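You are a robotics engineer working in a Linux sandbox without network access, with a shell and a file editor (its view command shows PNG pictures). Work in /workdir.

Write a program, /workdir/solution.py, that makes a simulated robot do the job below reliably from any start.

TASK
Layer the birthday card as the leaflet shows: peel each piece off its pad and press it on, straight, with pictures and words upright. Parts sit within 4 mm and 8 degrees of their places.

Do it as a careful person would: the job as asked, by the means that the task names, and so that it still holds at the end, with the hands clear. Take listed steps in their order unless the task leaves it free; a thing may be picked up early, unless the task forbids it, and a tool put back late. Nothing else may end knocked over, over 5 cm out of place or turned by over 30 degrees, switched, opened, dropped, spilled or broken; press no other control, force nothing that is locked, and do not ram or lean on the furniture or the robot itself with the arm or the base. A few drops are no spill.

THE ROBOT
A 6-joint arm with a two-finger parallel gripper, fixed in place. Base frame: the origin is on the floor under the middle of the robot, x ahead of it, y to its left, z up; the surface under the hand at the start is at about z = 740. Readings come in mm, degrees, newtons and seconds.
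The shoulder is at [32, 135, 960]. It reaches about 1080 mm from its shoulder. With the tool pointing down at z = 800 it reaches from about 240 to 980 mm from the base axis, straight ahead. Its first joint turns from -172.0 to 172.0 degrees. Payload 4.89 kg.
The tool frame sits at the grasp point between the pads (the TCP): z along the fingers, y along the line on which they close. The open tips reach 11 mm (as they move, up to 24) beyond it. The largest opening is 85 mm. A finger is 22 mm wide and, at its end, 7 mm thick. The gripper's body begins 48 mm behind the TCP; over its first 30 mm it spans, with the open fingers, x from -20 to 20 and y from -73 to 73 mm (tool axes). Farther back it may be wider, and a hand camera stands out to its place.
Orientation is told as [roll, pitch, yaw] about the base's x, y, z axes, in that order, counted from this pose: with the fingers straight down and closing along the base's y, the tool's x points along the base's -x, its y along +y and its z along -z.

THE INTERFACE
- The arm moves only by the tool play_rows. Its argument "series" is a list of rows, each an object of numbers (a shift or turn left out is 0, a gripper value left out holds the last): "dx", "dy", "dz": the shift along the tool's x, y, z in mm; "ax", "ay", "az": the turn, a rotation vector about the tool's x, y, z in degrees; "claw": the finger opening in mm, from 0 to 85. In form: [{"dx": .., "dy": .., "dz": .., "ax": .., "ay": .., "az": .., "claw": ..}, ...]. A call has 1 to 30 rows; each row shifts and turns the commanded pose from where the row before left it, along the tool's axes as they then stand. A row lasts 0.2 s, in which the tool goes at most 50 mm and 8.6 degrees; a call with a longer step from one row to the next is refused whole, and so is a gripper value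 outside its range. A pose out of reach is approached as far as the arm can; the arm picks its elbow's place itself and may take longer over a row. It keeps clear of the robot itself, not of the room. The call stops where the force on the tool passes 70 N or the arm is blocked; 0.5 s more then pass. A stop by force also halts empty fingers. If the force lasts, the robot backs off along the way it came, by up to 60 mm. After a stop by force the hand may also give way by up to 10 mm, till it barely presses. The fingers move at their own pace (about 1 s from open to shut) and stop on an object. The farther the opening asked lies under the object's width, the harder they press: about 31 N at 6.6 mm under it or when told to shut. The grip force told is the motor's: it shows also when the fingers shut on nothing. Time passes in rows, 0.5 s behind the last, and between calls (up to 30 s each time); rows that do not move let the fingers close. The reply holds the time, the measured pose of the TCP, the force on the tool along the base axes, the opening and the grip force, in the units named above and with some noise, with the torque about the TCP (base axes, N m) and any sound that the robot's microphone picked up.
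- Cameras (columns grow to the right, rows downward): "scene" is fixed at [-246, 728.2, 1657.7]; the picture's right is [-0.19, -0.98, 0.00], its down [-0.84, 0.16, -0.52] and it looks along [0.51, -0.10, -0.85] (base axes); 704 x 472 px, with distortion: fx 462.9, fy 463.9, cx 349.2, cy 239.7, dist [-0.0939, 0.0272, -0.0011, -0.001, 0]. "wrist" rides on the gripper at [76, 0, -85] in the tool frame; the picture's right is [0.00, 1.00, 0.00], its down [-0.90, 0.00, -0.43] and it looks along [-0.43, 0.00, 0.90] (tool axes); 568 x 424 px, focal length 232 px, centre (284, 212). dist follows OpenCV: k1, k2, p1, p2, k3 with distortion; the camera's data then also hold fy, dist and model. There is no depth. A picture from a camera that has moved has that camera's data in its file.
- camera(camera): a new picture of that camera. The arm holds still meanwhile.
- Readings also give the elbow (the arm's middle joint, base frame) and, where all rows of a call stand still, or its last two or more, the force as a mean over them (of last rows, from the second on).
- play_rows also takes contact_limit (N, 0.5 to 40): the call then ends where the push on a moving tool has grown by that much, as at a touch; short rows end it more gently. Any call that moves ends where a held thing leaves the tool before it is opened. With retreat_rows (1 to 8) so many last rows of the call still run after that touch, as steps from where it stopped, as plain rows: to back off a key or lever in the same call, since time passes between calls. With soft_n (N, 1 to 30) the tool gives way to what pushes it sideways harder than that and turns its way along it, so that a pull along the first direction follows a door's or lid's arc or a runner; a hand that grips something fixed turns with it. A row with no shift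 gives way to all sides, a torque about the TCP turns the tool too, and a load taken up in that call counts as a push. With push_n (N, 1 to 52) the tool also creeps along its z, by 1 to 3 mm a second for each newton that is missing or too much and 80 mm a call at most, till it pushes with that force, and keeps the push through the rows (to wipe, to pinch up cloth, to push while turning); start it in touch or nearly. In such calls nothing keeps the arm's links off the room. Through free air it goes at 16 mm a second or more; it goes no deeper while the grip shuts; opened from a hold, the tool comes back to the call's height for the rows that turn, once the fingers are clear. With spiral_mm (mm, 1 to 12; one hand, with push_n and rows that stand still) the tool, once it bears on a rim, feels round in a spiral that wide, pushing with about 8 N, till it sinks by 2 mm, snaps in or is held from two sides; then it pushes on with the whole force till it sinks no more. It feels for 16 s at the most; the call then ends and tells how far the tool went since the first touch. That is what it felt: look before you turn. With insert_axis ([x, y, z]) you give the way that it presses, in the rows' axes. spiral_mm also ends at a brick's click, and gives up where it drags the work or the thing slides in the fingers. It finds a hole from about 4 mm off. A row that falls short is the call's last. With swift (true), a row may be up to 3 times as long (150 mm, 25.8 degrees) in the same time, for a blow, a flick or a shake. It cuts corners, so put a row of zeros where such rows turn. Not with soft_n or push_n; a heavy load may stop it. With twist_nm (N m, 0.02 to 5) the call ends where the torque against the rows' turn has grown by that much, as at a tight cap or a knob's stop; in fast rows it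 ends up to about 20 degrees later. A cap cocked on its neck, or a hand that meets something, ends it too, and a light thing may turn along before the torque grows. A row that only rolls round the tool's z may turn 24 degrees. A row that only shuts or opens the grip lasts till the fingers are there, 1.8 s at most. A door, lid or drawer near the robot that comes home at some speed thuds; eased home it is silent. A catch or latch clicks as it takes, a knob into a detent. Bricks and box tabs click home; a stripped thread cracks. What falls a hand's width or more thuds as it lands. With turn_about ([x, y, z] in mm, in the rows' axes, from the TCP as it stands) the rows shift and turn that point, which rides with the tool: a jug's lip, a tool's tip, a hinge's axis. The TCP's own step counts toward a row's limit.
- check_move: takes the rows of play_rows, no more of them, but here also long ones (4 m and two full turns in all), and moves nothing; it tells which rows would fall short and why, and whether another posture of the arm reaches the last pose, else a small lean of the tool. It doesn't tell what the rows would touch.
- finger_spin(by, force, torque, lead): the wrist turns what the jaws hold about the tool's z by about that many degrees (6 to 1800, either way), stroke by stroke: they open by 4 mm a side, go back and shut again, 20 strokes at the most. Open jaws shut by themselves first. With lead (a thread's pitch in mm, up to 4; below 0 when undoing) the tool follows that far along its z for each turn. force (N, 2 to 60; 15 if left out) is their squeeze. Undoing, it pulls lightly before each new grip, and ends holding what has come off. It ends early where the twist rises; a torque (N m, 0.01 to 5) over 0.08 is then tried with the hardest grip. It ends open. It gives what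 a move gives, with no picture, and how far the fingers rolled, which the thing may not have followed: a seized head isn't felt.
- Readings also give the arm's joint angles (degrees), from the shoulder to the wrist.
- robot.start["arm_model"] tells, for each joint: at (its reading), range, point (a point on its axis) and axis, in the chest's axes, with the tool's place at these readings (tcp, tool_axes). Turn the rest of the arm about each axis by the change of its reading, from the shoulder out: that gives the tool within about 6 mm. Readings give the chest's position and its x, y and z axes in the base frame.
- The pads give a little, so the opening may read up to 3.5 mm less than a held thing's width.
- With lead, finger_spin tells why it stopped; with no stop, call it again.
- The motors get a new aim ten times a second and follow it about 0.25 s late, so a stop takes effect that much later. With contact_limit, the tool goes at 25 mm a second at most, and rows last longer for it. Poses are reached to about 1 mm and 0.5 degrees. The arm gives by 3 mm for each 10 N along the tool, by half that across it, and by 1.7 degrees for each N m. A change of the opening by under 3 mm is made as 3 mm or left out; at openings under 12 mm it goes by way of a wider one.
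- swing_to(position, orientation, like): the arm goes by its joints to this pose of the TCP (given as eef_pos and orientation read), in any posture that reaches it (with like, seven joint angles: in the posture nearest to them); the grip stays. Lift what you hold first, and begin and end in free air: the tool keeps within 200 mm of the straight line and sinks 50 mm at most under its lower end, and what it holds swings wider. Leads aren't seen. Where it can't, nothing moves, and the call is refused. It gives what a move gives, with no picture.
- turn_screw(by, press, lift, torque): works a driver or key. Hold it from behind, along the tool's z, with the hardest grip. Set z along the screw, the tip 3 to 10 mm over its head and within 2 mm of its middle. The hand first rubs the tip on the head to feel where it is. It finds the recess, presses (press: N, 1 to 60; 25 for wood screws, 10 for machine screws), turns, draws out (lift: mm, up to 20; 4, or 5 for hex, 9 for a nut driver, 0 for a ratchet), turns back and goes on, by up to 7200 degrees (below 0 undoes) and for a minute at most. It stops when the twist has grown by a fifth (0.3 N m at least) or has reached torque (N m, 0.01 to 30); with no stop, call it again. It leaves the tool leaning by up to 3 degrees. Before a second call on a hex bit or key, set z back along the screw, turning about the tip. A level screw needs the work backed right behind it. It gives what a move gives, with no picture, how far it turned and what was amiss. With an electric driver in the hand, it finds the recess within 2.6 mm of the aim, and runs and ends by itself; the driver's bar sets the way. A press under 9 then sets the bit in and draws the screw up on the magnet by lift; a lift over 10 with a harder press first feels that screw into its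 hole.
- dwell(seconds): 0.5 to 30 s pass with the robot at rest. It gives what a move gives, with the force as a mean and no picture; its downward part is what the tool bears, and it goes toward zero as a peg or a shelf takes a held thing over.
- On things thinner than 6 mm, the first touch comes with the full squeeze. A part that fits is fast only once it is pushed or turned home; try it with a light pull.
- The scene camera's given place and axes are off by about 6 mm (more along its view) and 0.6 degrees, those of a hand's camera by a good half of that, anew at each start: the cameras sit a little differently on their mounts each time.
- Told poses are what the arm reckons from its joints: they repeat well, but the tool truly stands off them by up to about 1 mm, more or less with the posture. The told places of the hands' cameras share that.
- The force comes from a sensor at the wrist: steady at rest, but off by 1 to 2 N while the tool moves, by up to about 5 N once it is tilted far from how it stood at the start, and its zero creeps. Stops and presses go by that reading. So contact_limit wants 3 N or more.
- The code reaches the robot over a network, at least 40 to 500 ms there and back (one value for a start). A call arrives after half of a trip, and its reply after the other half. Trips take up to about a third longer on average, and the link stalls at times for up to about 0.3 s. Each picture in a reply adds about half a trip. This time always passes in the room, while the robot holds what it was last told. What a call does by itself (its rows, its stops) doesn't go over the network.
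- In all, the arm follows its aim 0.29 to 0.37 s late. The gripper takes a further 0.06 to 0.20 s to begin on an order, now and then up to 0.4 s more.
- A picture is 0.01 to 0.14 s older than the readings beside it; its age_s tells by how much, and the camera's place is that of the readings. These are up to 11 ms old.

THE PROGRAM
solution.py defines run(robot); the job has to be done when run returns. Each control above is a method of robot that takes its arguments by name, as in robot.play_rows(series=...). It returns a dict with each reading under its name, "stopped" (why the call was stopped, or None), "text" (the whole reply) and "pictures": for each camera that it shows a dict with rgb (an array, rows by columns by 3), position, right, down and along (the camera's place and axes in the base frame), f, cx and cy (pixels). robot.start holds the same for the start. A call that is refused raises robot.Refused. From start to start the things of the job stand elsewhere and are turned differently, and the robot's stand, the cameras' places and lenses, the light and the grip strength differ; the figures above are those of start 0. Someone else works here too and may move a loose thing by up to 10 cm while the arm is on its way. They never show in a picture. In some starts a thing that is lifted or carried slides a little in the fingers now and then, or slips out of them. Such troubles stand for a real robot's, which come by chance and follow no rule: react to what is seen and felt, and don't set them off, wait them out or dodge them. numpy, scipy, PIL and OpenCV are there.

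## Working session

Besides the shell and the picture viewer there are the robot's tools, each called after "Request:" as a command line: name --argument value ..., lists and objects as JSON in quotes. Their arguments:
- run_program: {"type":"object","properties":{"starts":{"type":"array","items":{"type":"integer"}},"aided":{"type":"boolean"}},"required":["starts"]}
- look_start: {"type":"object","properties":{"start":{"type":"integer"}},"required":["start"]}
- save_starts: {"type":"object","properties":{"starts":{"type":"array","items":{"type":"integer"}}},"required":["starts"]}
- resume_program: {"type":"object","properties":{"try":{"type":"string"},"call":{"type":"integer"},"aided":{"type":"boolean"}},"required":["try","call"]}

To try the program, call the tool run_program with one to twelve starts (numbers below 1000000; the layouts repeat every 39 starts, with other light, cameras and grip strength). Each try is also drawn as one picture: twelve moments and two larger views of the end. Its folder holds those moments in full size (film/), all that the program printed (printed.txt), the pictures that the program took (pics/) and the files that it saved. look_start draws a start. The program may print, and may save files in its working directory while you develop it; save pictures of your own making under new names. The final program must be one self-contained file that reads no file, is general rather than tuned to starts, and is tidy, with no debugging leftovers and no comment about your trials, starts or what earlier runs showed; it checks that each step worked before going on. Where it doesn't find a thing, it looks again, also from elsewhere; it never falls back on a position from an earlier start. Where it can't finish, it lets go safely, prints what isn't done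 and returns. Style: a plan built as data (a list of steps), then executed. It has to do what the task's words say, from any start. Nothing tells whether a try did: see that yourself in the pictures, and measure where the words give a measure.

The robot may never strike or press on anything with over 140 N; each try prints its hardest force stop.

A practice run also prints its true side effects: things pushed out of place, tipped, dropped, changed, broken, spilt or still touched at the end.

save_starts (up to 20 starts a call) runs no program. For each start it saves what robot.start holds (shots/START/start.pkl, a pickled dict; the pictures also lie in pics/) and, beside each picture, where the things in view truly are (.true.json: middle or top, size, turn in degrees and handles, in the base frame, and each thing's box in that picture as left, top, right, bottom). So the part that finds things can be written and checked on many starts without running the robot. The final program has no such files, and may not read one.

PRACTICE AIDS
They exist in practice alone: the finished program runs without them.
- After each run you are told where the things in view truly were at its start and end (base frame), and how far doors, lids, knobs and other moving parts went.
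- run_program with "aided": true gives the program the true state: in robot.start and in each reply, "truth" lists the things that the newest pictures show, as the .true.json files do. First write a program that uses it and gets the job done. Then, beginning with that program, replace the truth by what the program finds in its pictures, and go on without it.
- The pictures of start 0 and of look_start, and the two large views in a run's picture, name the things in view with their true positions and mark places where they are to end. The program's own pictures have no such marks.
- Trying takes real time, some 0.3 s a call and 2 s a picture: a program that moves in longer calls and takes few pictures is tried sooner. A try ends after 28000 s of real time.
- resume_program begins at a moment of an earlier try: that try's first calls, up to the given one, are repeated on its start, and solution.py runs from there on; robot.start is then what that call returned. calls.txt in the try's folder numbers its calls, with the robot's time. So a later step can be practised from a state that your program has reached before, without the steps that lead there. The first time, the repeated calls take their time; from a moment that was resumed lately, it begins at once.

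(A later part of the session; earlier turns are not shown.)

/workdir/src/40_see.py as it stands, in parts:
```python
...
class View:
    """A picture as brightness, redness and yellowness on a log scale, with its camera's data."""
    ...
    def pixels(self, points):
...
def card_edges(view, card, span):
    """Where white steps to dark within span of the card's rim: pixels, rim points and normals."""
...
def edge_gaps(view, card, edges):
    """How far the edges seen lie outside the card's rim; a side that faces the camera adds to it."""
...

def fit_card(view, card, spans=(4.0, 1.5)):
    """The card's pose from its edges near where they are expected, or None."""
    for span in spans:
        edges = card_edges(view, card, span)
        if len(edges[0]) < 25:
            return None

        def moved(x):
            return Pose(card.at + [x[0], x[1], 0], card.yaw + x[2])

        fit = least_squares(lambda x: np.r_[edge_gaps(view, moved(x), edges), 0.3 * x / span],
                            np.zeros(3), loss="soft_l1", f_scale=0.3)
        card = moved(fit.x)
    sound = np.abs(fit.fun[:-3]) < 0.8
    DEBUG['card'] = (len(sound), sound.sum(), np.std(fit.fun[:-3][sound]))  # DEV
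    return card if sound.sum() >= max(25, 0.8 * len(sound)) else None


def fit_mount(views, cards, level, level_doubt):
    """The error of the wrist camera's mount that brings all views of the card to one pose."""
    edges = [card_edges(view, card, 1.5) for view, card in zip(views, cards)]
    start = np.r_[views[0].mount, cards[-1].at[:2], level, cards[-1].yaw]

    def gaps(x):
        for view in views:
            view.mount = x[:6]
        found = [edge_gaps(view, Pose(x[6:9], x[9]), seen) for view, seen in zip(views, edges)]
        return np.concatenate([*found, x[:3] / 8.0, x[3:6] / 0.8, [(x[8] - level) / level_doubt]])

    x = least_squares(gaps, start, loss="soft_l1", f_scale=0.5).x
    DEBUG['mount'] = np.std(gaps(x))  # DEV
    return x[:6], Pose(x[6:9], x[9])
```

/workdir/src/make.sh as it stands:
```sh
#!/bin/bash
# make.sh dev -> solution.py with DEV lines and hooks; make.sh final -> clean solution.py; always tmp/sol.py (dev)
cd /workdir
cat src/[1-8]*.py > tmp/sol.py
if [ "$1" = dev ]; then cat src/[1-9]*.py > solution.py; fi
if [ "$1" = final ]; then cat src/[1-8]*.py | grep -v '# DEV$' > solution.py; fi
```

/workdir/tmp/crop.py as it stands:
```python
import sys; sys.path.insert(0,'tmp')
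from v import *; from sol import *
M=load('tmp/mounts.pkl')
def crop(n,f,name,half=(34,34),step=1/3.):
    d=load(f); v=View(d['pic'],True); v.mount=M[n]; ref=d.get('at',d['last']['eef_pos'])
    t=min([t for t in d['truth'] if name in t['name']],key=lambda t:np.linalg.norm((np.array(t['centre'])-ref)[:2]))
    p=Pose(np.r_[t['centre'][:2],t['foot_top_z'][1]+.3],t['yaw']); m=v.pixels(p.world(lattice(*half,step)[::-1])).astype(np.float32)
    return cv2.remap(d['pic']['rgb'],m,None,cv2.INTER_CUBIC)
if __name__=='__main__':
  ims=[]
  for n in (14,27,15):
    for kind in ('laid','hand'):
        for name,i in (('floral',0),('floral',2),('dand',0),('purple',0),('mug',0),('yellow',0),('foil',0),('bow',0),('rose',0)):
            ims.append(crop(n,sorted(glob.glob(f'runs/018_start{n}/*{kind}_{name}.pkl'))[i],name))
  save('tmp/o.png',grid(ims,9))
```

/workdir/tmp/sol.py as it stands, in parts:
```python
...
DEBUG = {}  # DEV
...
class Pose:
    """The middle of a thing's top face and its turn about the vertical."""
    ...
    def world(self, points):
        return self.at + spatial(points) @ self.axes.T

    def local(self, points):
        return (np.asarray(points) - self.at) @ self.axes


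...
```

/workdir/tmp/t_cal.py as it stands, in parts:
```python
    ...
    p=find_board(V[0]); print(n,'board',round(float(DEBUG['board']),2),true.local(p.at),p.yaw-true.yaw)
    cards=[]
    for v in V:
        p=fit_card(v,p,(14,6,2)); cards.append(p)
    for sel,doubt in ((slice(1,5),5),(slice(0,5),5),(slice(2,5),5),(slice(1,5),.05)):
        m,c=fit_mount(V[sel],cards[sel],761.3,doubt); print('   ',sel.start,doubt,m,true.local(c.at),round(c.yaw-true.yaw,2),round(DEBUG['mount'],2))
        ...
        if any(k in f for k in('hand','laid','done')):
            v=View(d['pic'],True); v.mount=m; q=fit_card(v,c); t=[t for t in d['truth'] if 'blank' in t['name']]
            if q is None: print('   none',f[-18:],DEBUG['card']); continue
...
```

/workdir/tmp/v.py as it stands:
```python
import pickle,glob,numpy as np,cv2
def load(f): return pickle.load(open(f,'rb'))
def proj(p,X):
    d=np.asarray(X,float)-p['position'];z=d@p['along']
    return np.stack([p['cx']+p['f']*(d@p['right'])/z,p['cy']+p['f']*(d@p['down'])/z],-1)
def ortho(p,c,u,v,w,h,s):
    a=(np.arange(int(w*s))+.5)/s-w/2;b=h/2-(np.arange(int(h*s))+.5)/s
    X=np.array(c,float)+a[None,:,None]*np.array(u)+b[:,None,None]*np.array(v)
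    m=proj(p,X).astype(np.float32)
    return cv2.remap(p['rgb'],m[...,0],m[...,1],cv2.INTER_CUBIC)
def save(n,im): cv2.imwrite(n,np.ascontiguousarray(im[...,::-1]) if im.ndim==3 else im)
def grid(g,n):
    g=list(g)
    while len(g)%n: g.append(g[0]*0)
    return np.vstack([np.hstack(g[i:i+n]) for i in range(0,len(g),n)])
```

View /workdir/tmp/o.png

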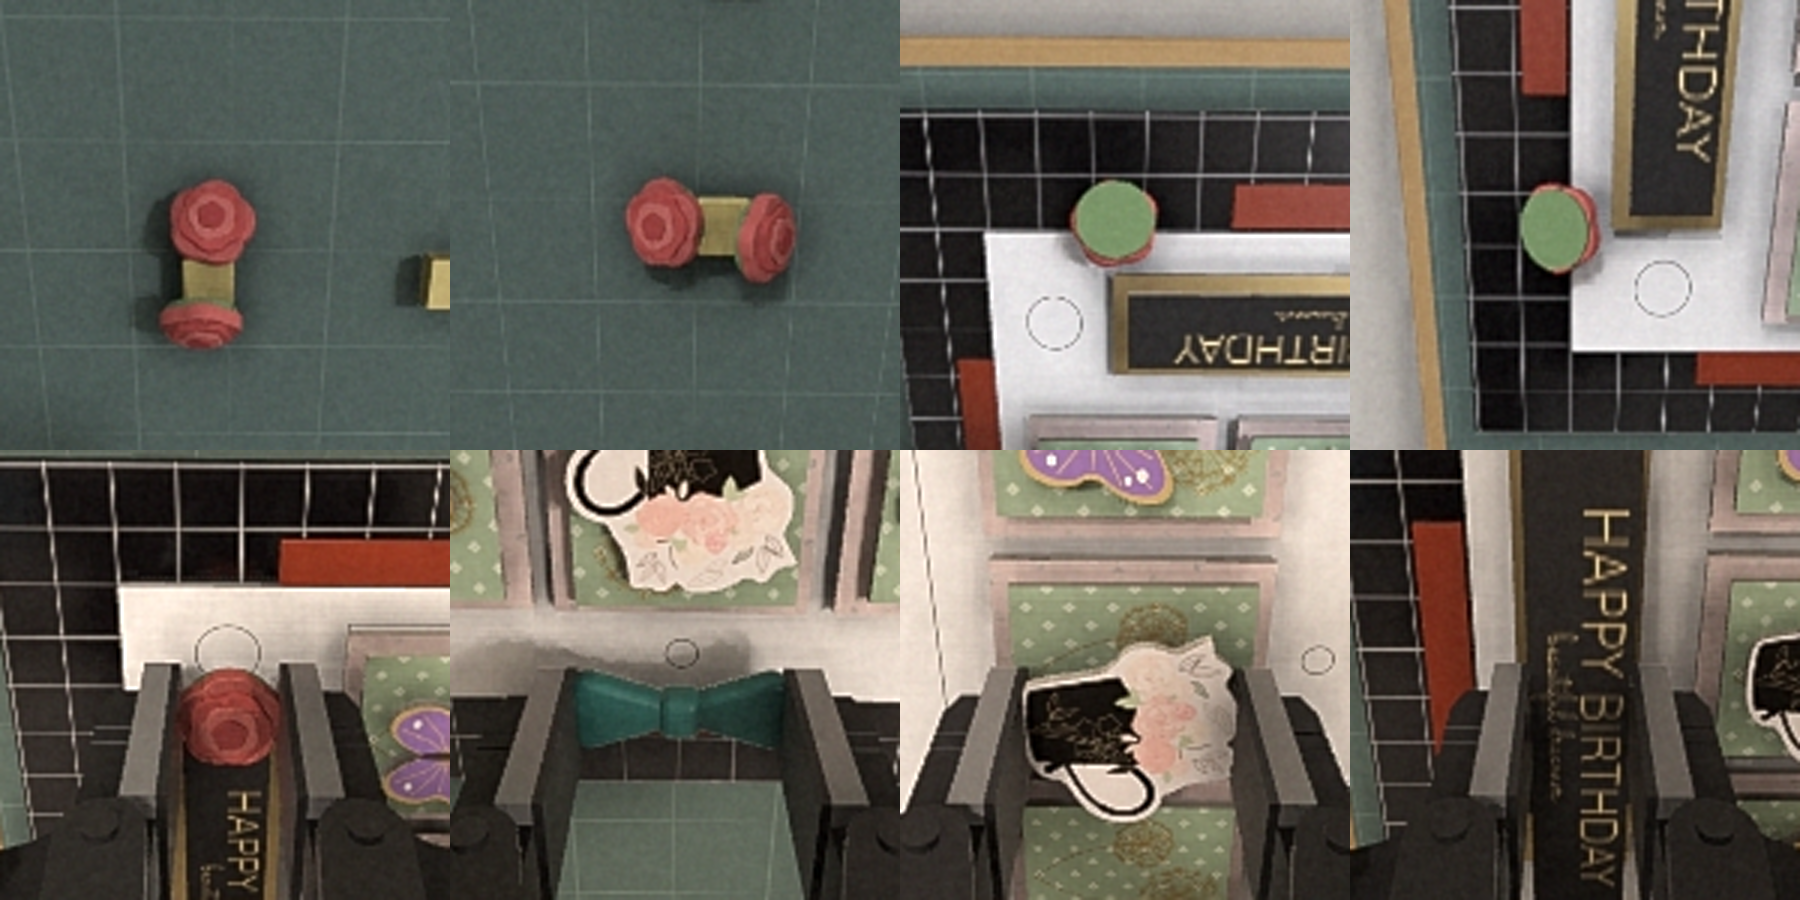

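```bash
cd /workdir; python - <<'E'
s=open('src/40_see.py').read()
s=s.replace("sound = np.abs(fit.fun[:-3]) < 0.8","sound = np.abs(fit.fun[:-3]) < 0.6 * span").replace("card_edges(view, card, 1.5) for view","card_edges(view, card, 5.0) for view")
open('src/40_see.py','w').write(s)
E
src/make.sh; sed -i 's/(14,6,2)); cards/(14,6)); print(np.round(DEBUG["card"],1),end=" "); cards/' tmp/t_cal.py; python tmp/t_cal.py | tail -28 && python tmp/crop.py
```

```text
16 board 0.63 [2. 1. 0.] 0.0
[160.  160.    0.2] [148.  148.    0.2] [152.  152.    0.2] [160.  160.    0.2] [85.  85.   0.1]     1 5 [ 0.36  0.77  0.06  0.13  0.14 -0.68] [0.54 0.66 0.08] 0.42 0.2
    0 5 [ 1.22  0.77  0.2   0.14 -0.13 -0.53] [0.51 0.67 0.07] 0.18 0.26
    2 5 [ 1.38  0.8  -0.12  0.16 -0.26 -0.29] [0.39 0.49 0.19] -0.09 0.17
    1 0.05 [ 0.36  0.86 -0.14  0.13  0.14 -0.68] [0.54 0.66 0.3 ] 0.42 0.2
   look [0.49 0.44 1.3  0.42] [0.44 0.53 0.   0.08] [1.23 1.51 1.3  0.66]
   hand [0.37 0.67 1.3  0.41] [0.35 0.46 0.   0.12] [0.74 1.4  1.3  0.63]
14 board 0.64 [-2.83  4.24  0.  ] 0.0
[160.  160.    0.2] [145.  145.    0.1] [147.  147.    0.1] [160.  160.    0.2] [84.  84.   0.1]     1 5 [-1.34 -2.03 -1.64  0.05  0.34 -0.78] [1.04 1.42 0.45] 0.58 0.17
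    0 5 [-2.07 -2.52 -1.78 -0.09  0.55 -0.84] [1.05 1.37 0.53] 0.72 0.21
    2 5 [-0.69 -2.03 -1.49  0.1   0.12 -0.55] [0.94 1.37 0.27] 0.3 0.17
    1 0.05 [-1.34 -2.09 -1.51  0.05  0.35 -0.78] [1.04 1.42 0.3 ] 0.58 0.17
   look [1.11 0.52 1.3  0.58] [0.32 0.62 0.   0.05] [1.75 1.91 1.3  0.67]
   hand [0.96 0.93 1.3  0.57] [0.39 0.71 0.   0.09] [1.55 2.53 1.3  0.69]
15 board 0.65 [-0.71  3.54  0.  ] 0.0
[160.  160.    0.2] [147.  147.    0.4] [148.  148.    0.6] [160.  160.    0.2] [87.  87.   0.6]     1 5 [ 0.51  1.28  2.08  0.22 -0.2   0.23] [-0.    0.5   1.01] -0.06 0.16
    0 5 [ 0.52  1.16  2.05  0.19 -0.21  0.25] [-0.01  0.48  1.1 ] -0.08 0.19
    2 5 [ 0.26  1.26  2.31  0.23 -0.09  0.12] [0.06 0.55 0.79] 0.08 0.14
    1 0.05 [ 0.51  0.98  2.72  0.22 -0.2   0.23] [-0.   0.5  0.3] -0.06 0.16
   look [-0.09  0.89  1.3  -0.07] [0.18 0.26 0.   0.05] [0.62 1.3  1.3  0.19]
   hand [-0.03  0.81  1.3  -0.05] [0.2  0.28 0.   0.09] [0.54 1.2  1.3  0.19]
0 board 0.64 [2.83 2.83 0.  ] 0.0
[158.  158.    0.4] [118.   82.    0.8] Traceback (most recent call last):
  File "/workdir/tmp/t_cal.py", line 12, in <module>
    p=fit_card(v,p,(14,6)); print(np.round(DEBUG["card"],1),end=" "); cards.append(p)
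  File "/workdir/tmp/sol.py", line 207, in fit_card
    edges = card_edges(view, card, span)
  File "/workdir/tmp/sol.py", line 184, in card_edges
    found, seen = view.sample(card.world(points[:, None] + normals[:, None] * ways[:, None]))
                              ^^^^^^^^^^
AttributeError: 'NoneType' object has no attribute 'world'
Traceback (most recent call last):
  File "/workdir/tmp/crop.py", line 3, in <module>
    M=load('tmp/mounts.pkl')
  File "/workdir/tmp/v.py", line 2, in load
    def load(f): return pickle.load(open(f,'rb'))
                                    ~~~~^^^^^^^^
FileNotFoundError: [Errno 2] No such file or directory: 'tmp/mounts.pkl'
```

View /workdir/tmp/o.png

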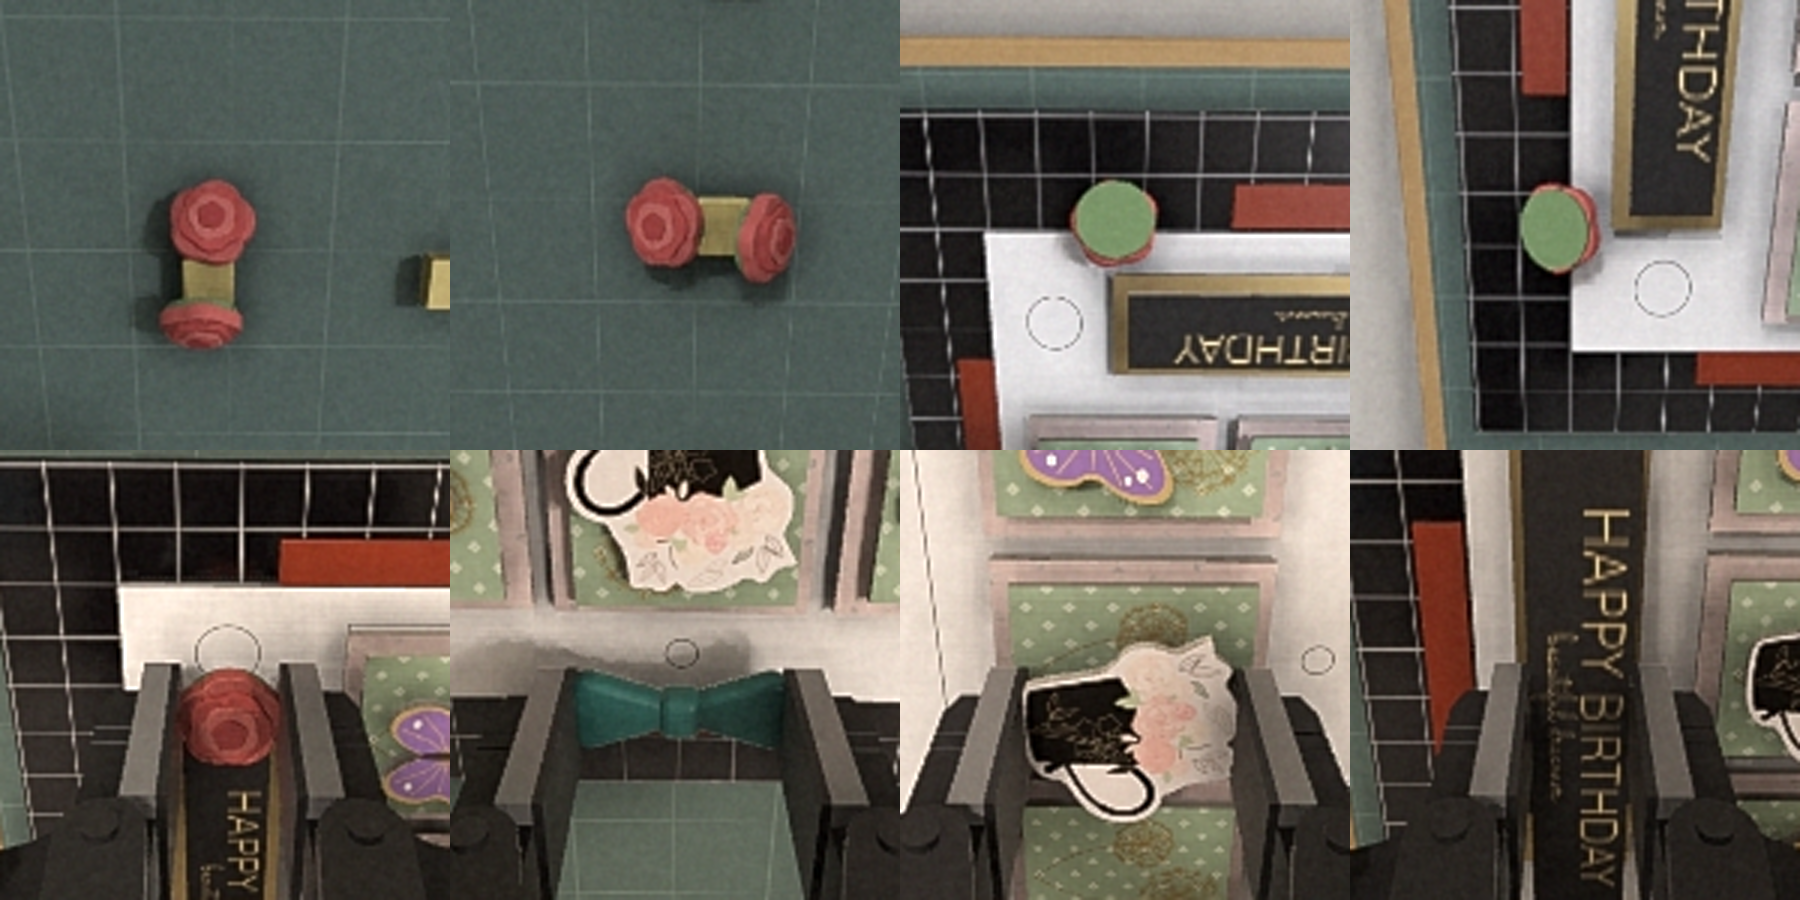

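```bash
cd /workdir; sed -i 's/np.zeros(3), loss="soft_l1", f_scale=0.3)/np.zeros(3), loss="soft_l1", f_scale=0.2 * span)/' src/40_see.py; src/make.sh; sed -i 's/(14,6)); print(np.round(DEBUG\["card"\],1),end=" ")/(26,12,6)); print(true.local(p.at)[:2].round(0),end=" ")/; s/((slice(1,5),5),(slice(0,5),5),(slice(2,5),5),/((slice(2,5),5),/' tmp/t_cal.py; python tmp/t_cal.py | tail -16 && python tmp/crop.py
```

```text
[-1.  1.] [1. 1.] [0. 0.] [0. 1.] [ 0. -0.]     2 5 [ 1.34  0.82 -0.12  0.17 -0.24 -0.31] [0.38 0.49 0.19] -0.07 0.18
    1 0.05 [ 0.31  0.87 -0.14  0.13  0.16 -0.71] [0.54 0.67 0.3 ] 0.45 0.21
   look [0.5  0.42 1.3  0.45] [0.44 0.54 0.   0.08] [1.26 1.53 1.3  0.68]
   hand [0.37 0.68 1.3  0.44] [0.36 0.46 0.   0.11] [0.75 1.42 1.3  0.64]
14 board 0.64 [-2.83  4.24  0.  ] 0.0
[0. 4.] [-2.  1.] [-0.  4.] [4. 2.] [4. 2.]     2 5 [-0.63 -2.05 -1.48  0.09  0.09 -0.54] [0.93 1.37 0.26] 0.28 0.17
    1 0.05 [-1.28 -2.11 -1.5   0.04  0.33 -0.77] [1.04 1.42 0.3 ] 0.56 0.17
   look [1.11 0.54 1.3  0.56] [0.31 0.61 0.   0.06] [1.75 1.9  1.3  0.69]
   hand [0.96 0.94 1.3  0.55] [0.37 0.71 0.   0.09] [1.54 2.53 1.3  0.68]
15 board 0.65 [-0.71  3.54  0.  ] 0.0
[-0. -0.] [1. 1.] [ 0. -0.] [-1.  1.] [-2.  1.]     2 5 [ 0.22  1.3   2.36  0.24 -0.08  0.1 ] [0.06 0.53 0.79] 0.1 0.14
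    1 0.05 [ 0.43  1.05  2.77  0.24 -0.17  0.2 ] [-0.    0.49  0.3 ] -0.03 0.17
   look [-0.07  0.87  1.3  -0.03] [0.18 0.26 0.   0.05] [0.56 1.32 1.3  0.15]
   hand [-0.    0.82  1.3  -0.01] [0.21 0.28 0.   0.09] [0.51 1.22 1.3  0.16]
0 board 0.64 [2.83 2.83 0.  ] 0.0
[1. 2.] [-2. -3.] [-5.  1.] [2. 1.] Traceback (most recent call last):
  File "/workdir/tmp/t_cal.py", line 12, in <module>
    p=fit_card(v,p,(26,12,6)); print(true.local(p.at)[:2].round(0),end=" "); cards.append(p)
                                                ^^^^
AttributeError: 'NoneType' object has no attribute 'at'
Traceback (most recent call last):
  File "/workdir/tmp/crop.py", line 3, in <module>
    M=load('tmp/mounts.pkl')
  File "/workdir/tmp/v.py", line 2, in load
    def load(f): return pickle.load(open(f,'rb'))
                                    ~~~~^^^^^^^^
FileNotFoundError: [Errno 2] No such file or directory: 'tmp/mounts.pkl'
```

```bash
cd /workdir; cat > tmp/a.py <<'E'
import sys; sys.path.insert(0,'tmp')
from v import *; from sol import *
D=[load(f) for f in sorted(glob.glob('runs/018_start0/*.pkl'))[:5]]
t=[t for t in D[0]['truth'] if 'blank' in t['name']][0]; true=Pose(np.array(t['centre'])+[0,0,1],t['yaw']); ims=[]
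for d in D[1:]:
    v=View(d['pic'],True); im=d['pic']['rgb'].copy()
    cv2.polylines(im,[v.pixels(true.world(box(*CARD_SIZE))).round().astype(np.int32)],True,(0,255,0))
    for p in card_edges(v,true,12)[0]: cv2.circle(im,tuple(int(x) for x in p.round()),1,(255,0,255),-1)
    ims.append(im[:300])
save('tmp/o.png',grid(ims,2))
E
python tmp/a.py
```

```text
(no output)
```

View /workdir/tmp/o.png

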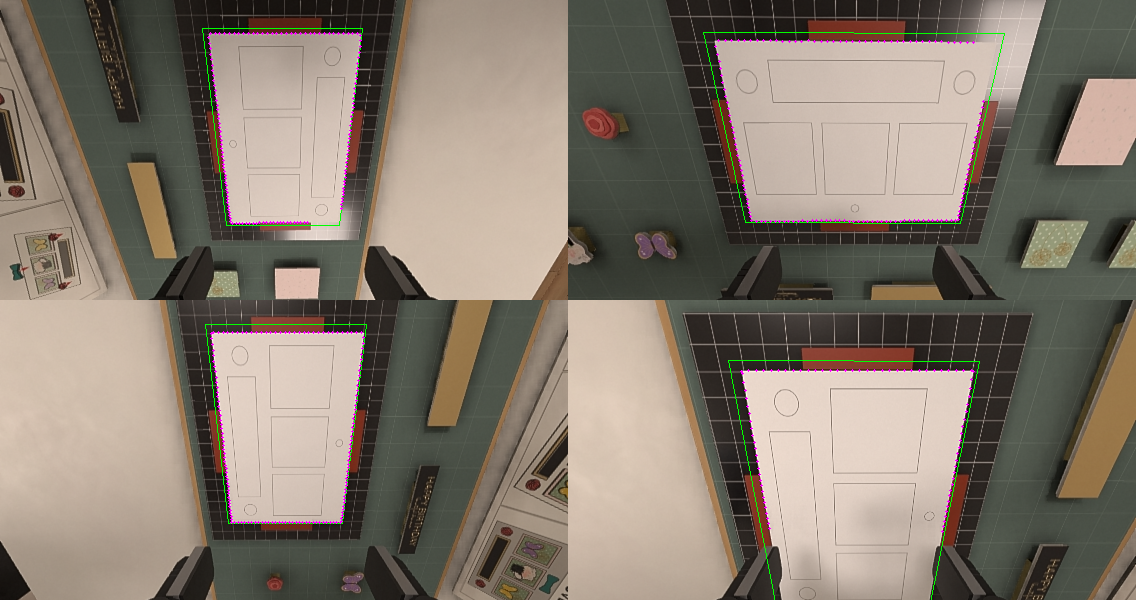

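```bash
cd /workdir; python - <<'E'
s=open('src/40_see.py').read()
s=s[:s.index("def fit_card(")]+'''def fit_card(views, card, spans=(4.0, 1.5), doubts=(5.0, 5.0, 3.0)):
    """The card's pose from its edges near where they are expected, or None.

    doubts tells how far x, y and the turn may be off. With seven more, for the height and for the
    shift and tilt of the camera's mount, those are fitted too, and the views keep that mount.
    """
    mount, x = views[0].mount, np.zeros(len(doubts))

    def moved(x):
        x = np.r_[x, np.zeros(10 - len(x))]
        for view in views:
            view.mount = mount + x[4:]
        return Pose(card.at + x[[0, 1, 3]], card.yaw + x[2])

    def gaps(x):
        pose = moved(x)
        return np.concatenate([edge_gaps(view, pose, seen) for view, seen in zip(views, edges)])

    for span in spans:
        edges = [card_edges(view, moved(x), span) for view in views]
        x = least_squares(lambda x: np.r_[gaps(x), x / doubts], x,
                          loss="soft_l1", f_scale=0.2 * span).x
    sound = np.abs(gaps(x)) < 0.6 * spans[-1]
    DEBUG['card'] = (len(sound), sound.sum(), np.std(gaps(x)[sound]) if sound.any() else 0)  # DEV
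    return moved(x) if sound.sum() >= max(25 * len(views), 0.8 * len(sound)) else None
'''
open('src/40_see.py','w').write(s)
s=open('tmp/t_cal.py').read()
a=s.index("    cards=[]"); b=s.index("    M[n]=m")
s=s[:a]+'''    c=fit_card(V[1:],Pose(np.r_[p.at[:2],761.3],p.yaw),(20,10,4,1.5),(30,30,10,.05,10,10,20,1,1,.15)); m=V[1].mount; print('   ',m,true.local(c.at),round(c.yaw-true.yaw,2),np.round(DEBUG['card'],2))
'''+s[b:].replace("fit_card(v,c)","fit_card([v],c)")
open('tmp/t_cal.py','w').write(s)
E
src/make.sh; python tmp/t_cal.py && python tmp/crop.py
```

```text
16 board 0.63 [2. 1. 0.] 0.0
    [ 0.7   0.76 -0.16  0.1   0.01 -0.53] [0.54 0.65 0.3 ] 0.24 [545.  545.    0.2]
   look [0.47 0.49 1.3  0.23] [0.42 0.43 0.   0.08] [1.12 1.31 1.3  0.43]
   hand [0.35 0.61 1.3  0.22] [0.37 0.4  0.   0.11] [0.69 1.33 1.3  0.41]
14 board 0.64 [-2.83  4.24  0.  ] 0.0
    [-0.91 -2.16 -1.53  0.04  0.19 -0.63] [1.02 1.4  0.3 ] 0.39 [536.   536.     0.17]
   look [1.07 0.57 1.3  0.38] [0.27 0.5  0.   0.06] [1.73 1.69 1.3  0.47]
   hand [0.95 0.89 1.3  0.38] [0.34 0.62 0.   0.08] [1.47 2.31 1.3  0.49]
15 board 0.65 [-0.71  3.54  0.  ] 0.0
    [ 0.19  1.09  2.73  0.25 -0.07  0.07] [0.02 0.5  0.3 ] 0.13 [540.   540.     0.17]
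   look [-0.05  0.83  1.3   0.13] [0.19 0.3  0.   0.05] [0.46 1.35 1.3  0.19]
   hand [-0.    0.87  1.3   0.14] [0.22 0.32 0.   0.08] [0.47 1.38 1.3  0.28]
0 board 0.64 [2.83 2.83 0.  ] 0.0
    [-3.99  1.28 -9.   -0.01  0.49  0.02] [ 0.95 -0.2   0.3 ] 0.19 [542.   542.     0.17]
   look [ 1.23 -0.22  1.3   0.26] [0.38 0.3  0.   0.08] [1.66 0.64 1.3  0.46]
   hand [ 1.06 -0.06  1.3   0.27] [0.43 0.31 0.   0.07] [1.66 0.61 1.3  0.37]
27 board 0.64 [7.07 2.83 0.  ] 0.0
    [ 2.55  0.06 -2.42  0.25  0.26 -0.23] [0.45 0.44 0.3 ] -0.01 [540.   540.     0.16]
   look [0.67 0.56 1.3  0.01] [0.35 0.33 0.   0.04] [1.48 1.34 1.3  0.08]
   hand [ 0.65  0.37  1.3  -0.02] [0.27 0.46 0.   0.13] [1.16 0.96 1.3  0.42]
31 board 0.66 [-6.  9.  0.] 0.0
    [ 0.38 -3.32  5.85  0.29 -0.35 -0.27] [-0.29  0.87  0.3 ] 0.03 [536.   536.     0.16]
   look [-0.01  0.66  1.3   0.04] [0.46 0.26 0.   0.08] [0.91 1.36 1.3  0.38]
   hand [-0.11  0.48  1.3   0.03] [0.44 0.28 0.   0.12] [0.84 0.93 1.3  0.21]
```

View /workdir/tmp/o.png

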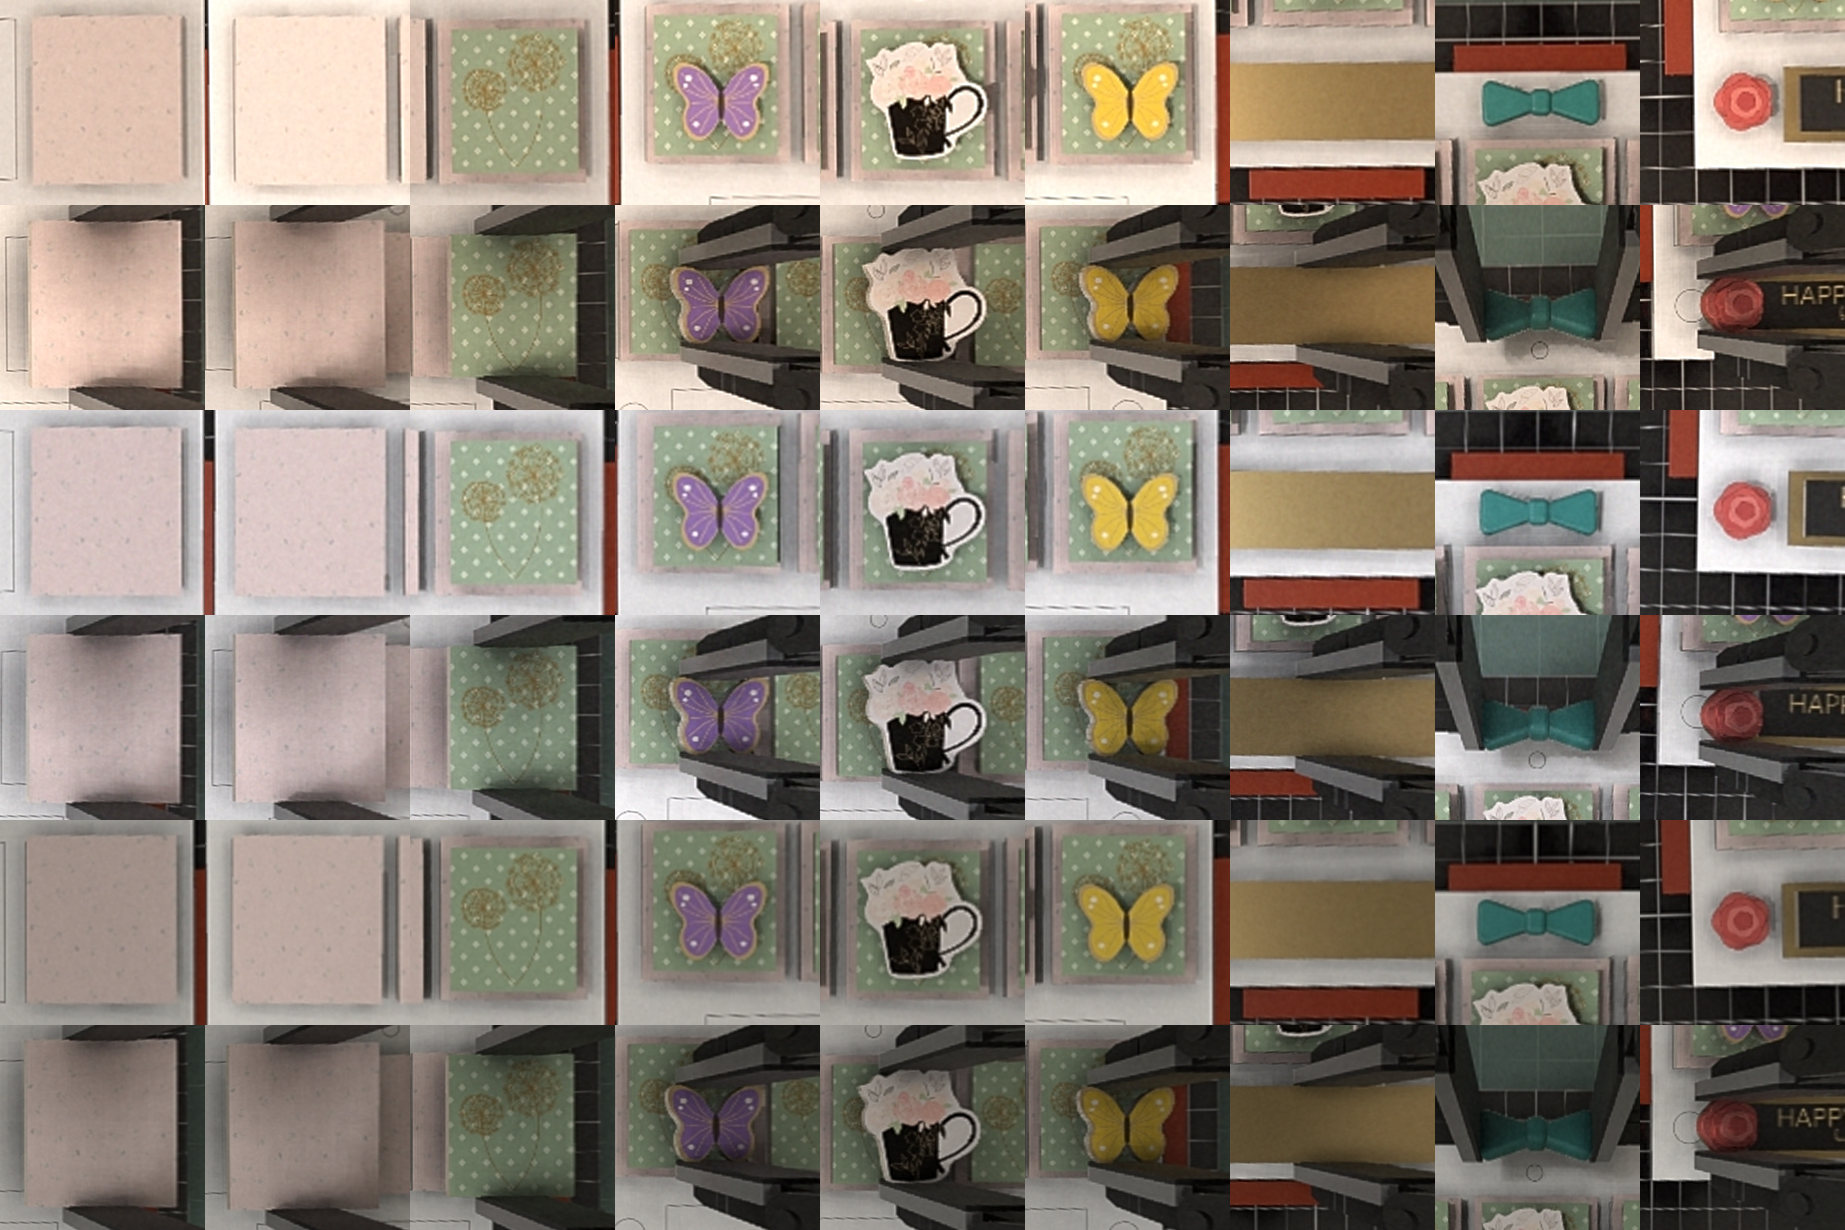

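```bash
cd /workdir; cat > tmp/a.py <<'E'
import sys; sys.path.insert(0,'tmp')
from crop import *
np.set_printoptions(precision=1,suppress=True,linewidth=200)
ims=[];S=8
for name,half in (('floral',(30,30)),('dand',(30,30)),('purple',(22,22)),('yellow',(22,22)),('mug',(22,22)),('bow',(22,22)),('rose',(22,22)),('foil',(60,16)),('sent',(60,16))):
    acc=[]
    for n in (15,0,16,31,27):
        f=sorted(glob.glob(f'runs/018_start{n}/*pad_{name}.pkl'))[0]
        big=crop(n,f,name,(60,50),1).reshape(-1,3); big=big[(big[:,1]>big[:,0])&(big[:,1]<130)&(big[:,1]>40)]
        im=crop(n,f,name,half,1/S).astype(np.float32)*(np.array(BOARD_GREEN)/np.median(big,0)).astype(np.float32)
        if acc:
            w=np.eye(2,3,dtype=np.float32); cv2.findTransformECC(acc[0][...,0].copy(),im[...,0].copy(),w,cv2.MOTION_TRANSLATION,(3,100,1e-5),None,15); im=cv2.warpAffine(im,w,im.shape[1::-1],flags=cv2.WARP_INVERSE_MAP+1,borderMode=1)
        acc.append(im)
    im=np.mean(acc,0); h,w=im.shape[:2]
    at={'purple':[(8,4),(0,0),(14,7)],'yellow':[(8,4)],'mug':[(-3,-10),(-5,13),(-3,4)],'dand':[(5,-12),(8,13)],'bow':[(12,0)],'rose':[(5,3)],'sent':[(-40,-6),(0,3)],'foil':[(-40,0),(40,0)]}.get(name,[(0,0)])
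    print(name,[[a[h//2-y*S-12:h//2-y*S+12,w//2+x*S-12:w//2+x*S+12].mean((0,1)).astype(int).tolist() for a in (im,acc[0],acc[4])] for x,y in at])
    im=im.clip(0,255).astype(np.uint8)
    for k in range(-60,61,5):
        for j in range(-30,31,5): cv2.circle(im,(w//2+k*S,h//2+j*S),2 if k*j==0 else 1,(0,0,255),-1)
    ims.append(im)
pad=lambda im: np.pad(im,((0,0),(0,1930-im.shape[1]),(0,0)))
p=[cv2.resize(crop(15,'runs/018_start15/62_end.pkl','making',(400,160),1),None,fx=1.2,fy=1.2)]; p=np.pad(p[0],((0,481-p[0].shape[0]),(0,0),(0,0)))
save('tmp/o.png',np.vstack([pad(np.hstack(ims[:2]+[p])),pad(np.hstack(ims[2:7])),pad(np.hstack(ims[7:]))]))
E
python tmp/a.py
```

```text
floral [[[178, 191, 190], [189, 197, 198], [179, 190, 187]]]
dand [[[124, 156, 132], [126, 160, 134], [121, 153, 130]], [[128, 142, 108], [129, 143, 108], [126, 141, 108]]]
purple [[[122, 110, 154], [124, 111, 157], [119, 108, 151]], [[84, 79, 76], [84, 78, 75], [84, 79, 76]], [[126, 121, 131], [129, 123, 134], [123, 118, 130]]]
yellow [[[170, 166, 66], [174, 170, 65], [170, 165, 66]]]
mug [[[31, 30, 24], [32, 30, 24], [33, 33, 26]], [[177, 186, 183], [178, 186, 186], [180, 188, 183]], [[181, 175, 169], [182, 177, 172], [182, 177, 169]]]
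bow [[[46, 115, 114], [47, 115, 115], [45, 113, 111]]]
rose [[[132, 70, 67], [136, 71, 68], [132, 70, 68]]]
foil [[[160, 160, 113], [175, 174, 122], [161, 162, 115]], [[108, 105, 71], [112, 108, 72], [105, 102, 70]]]
sent [[[35, 38, 39], [33, 36, 36], [36, 39, 40]], [[65, 67, 54], [66, 66, 53], [65, 68, 55]]]
```

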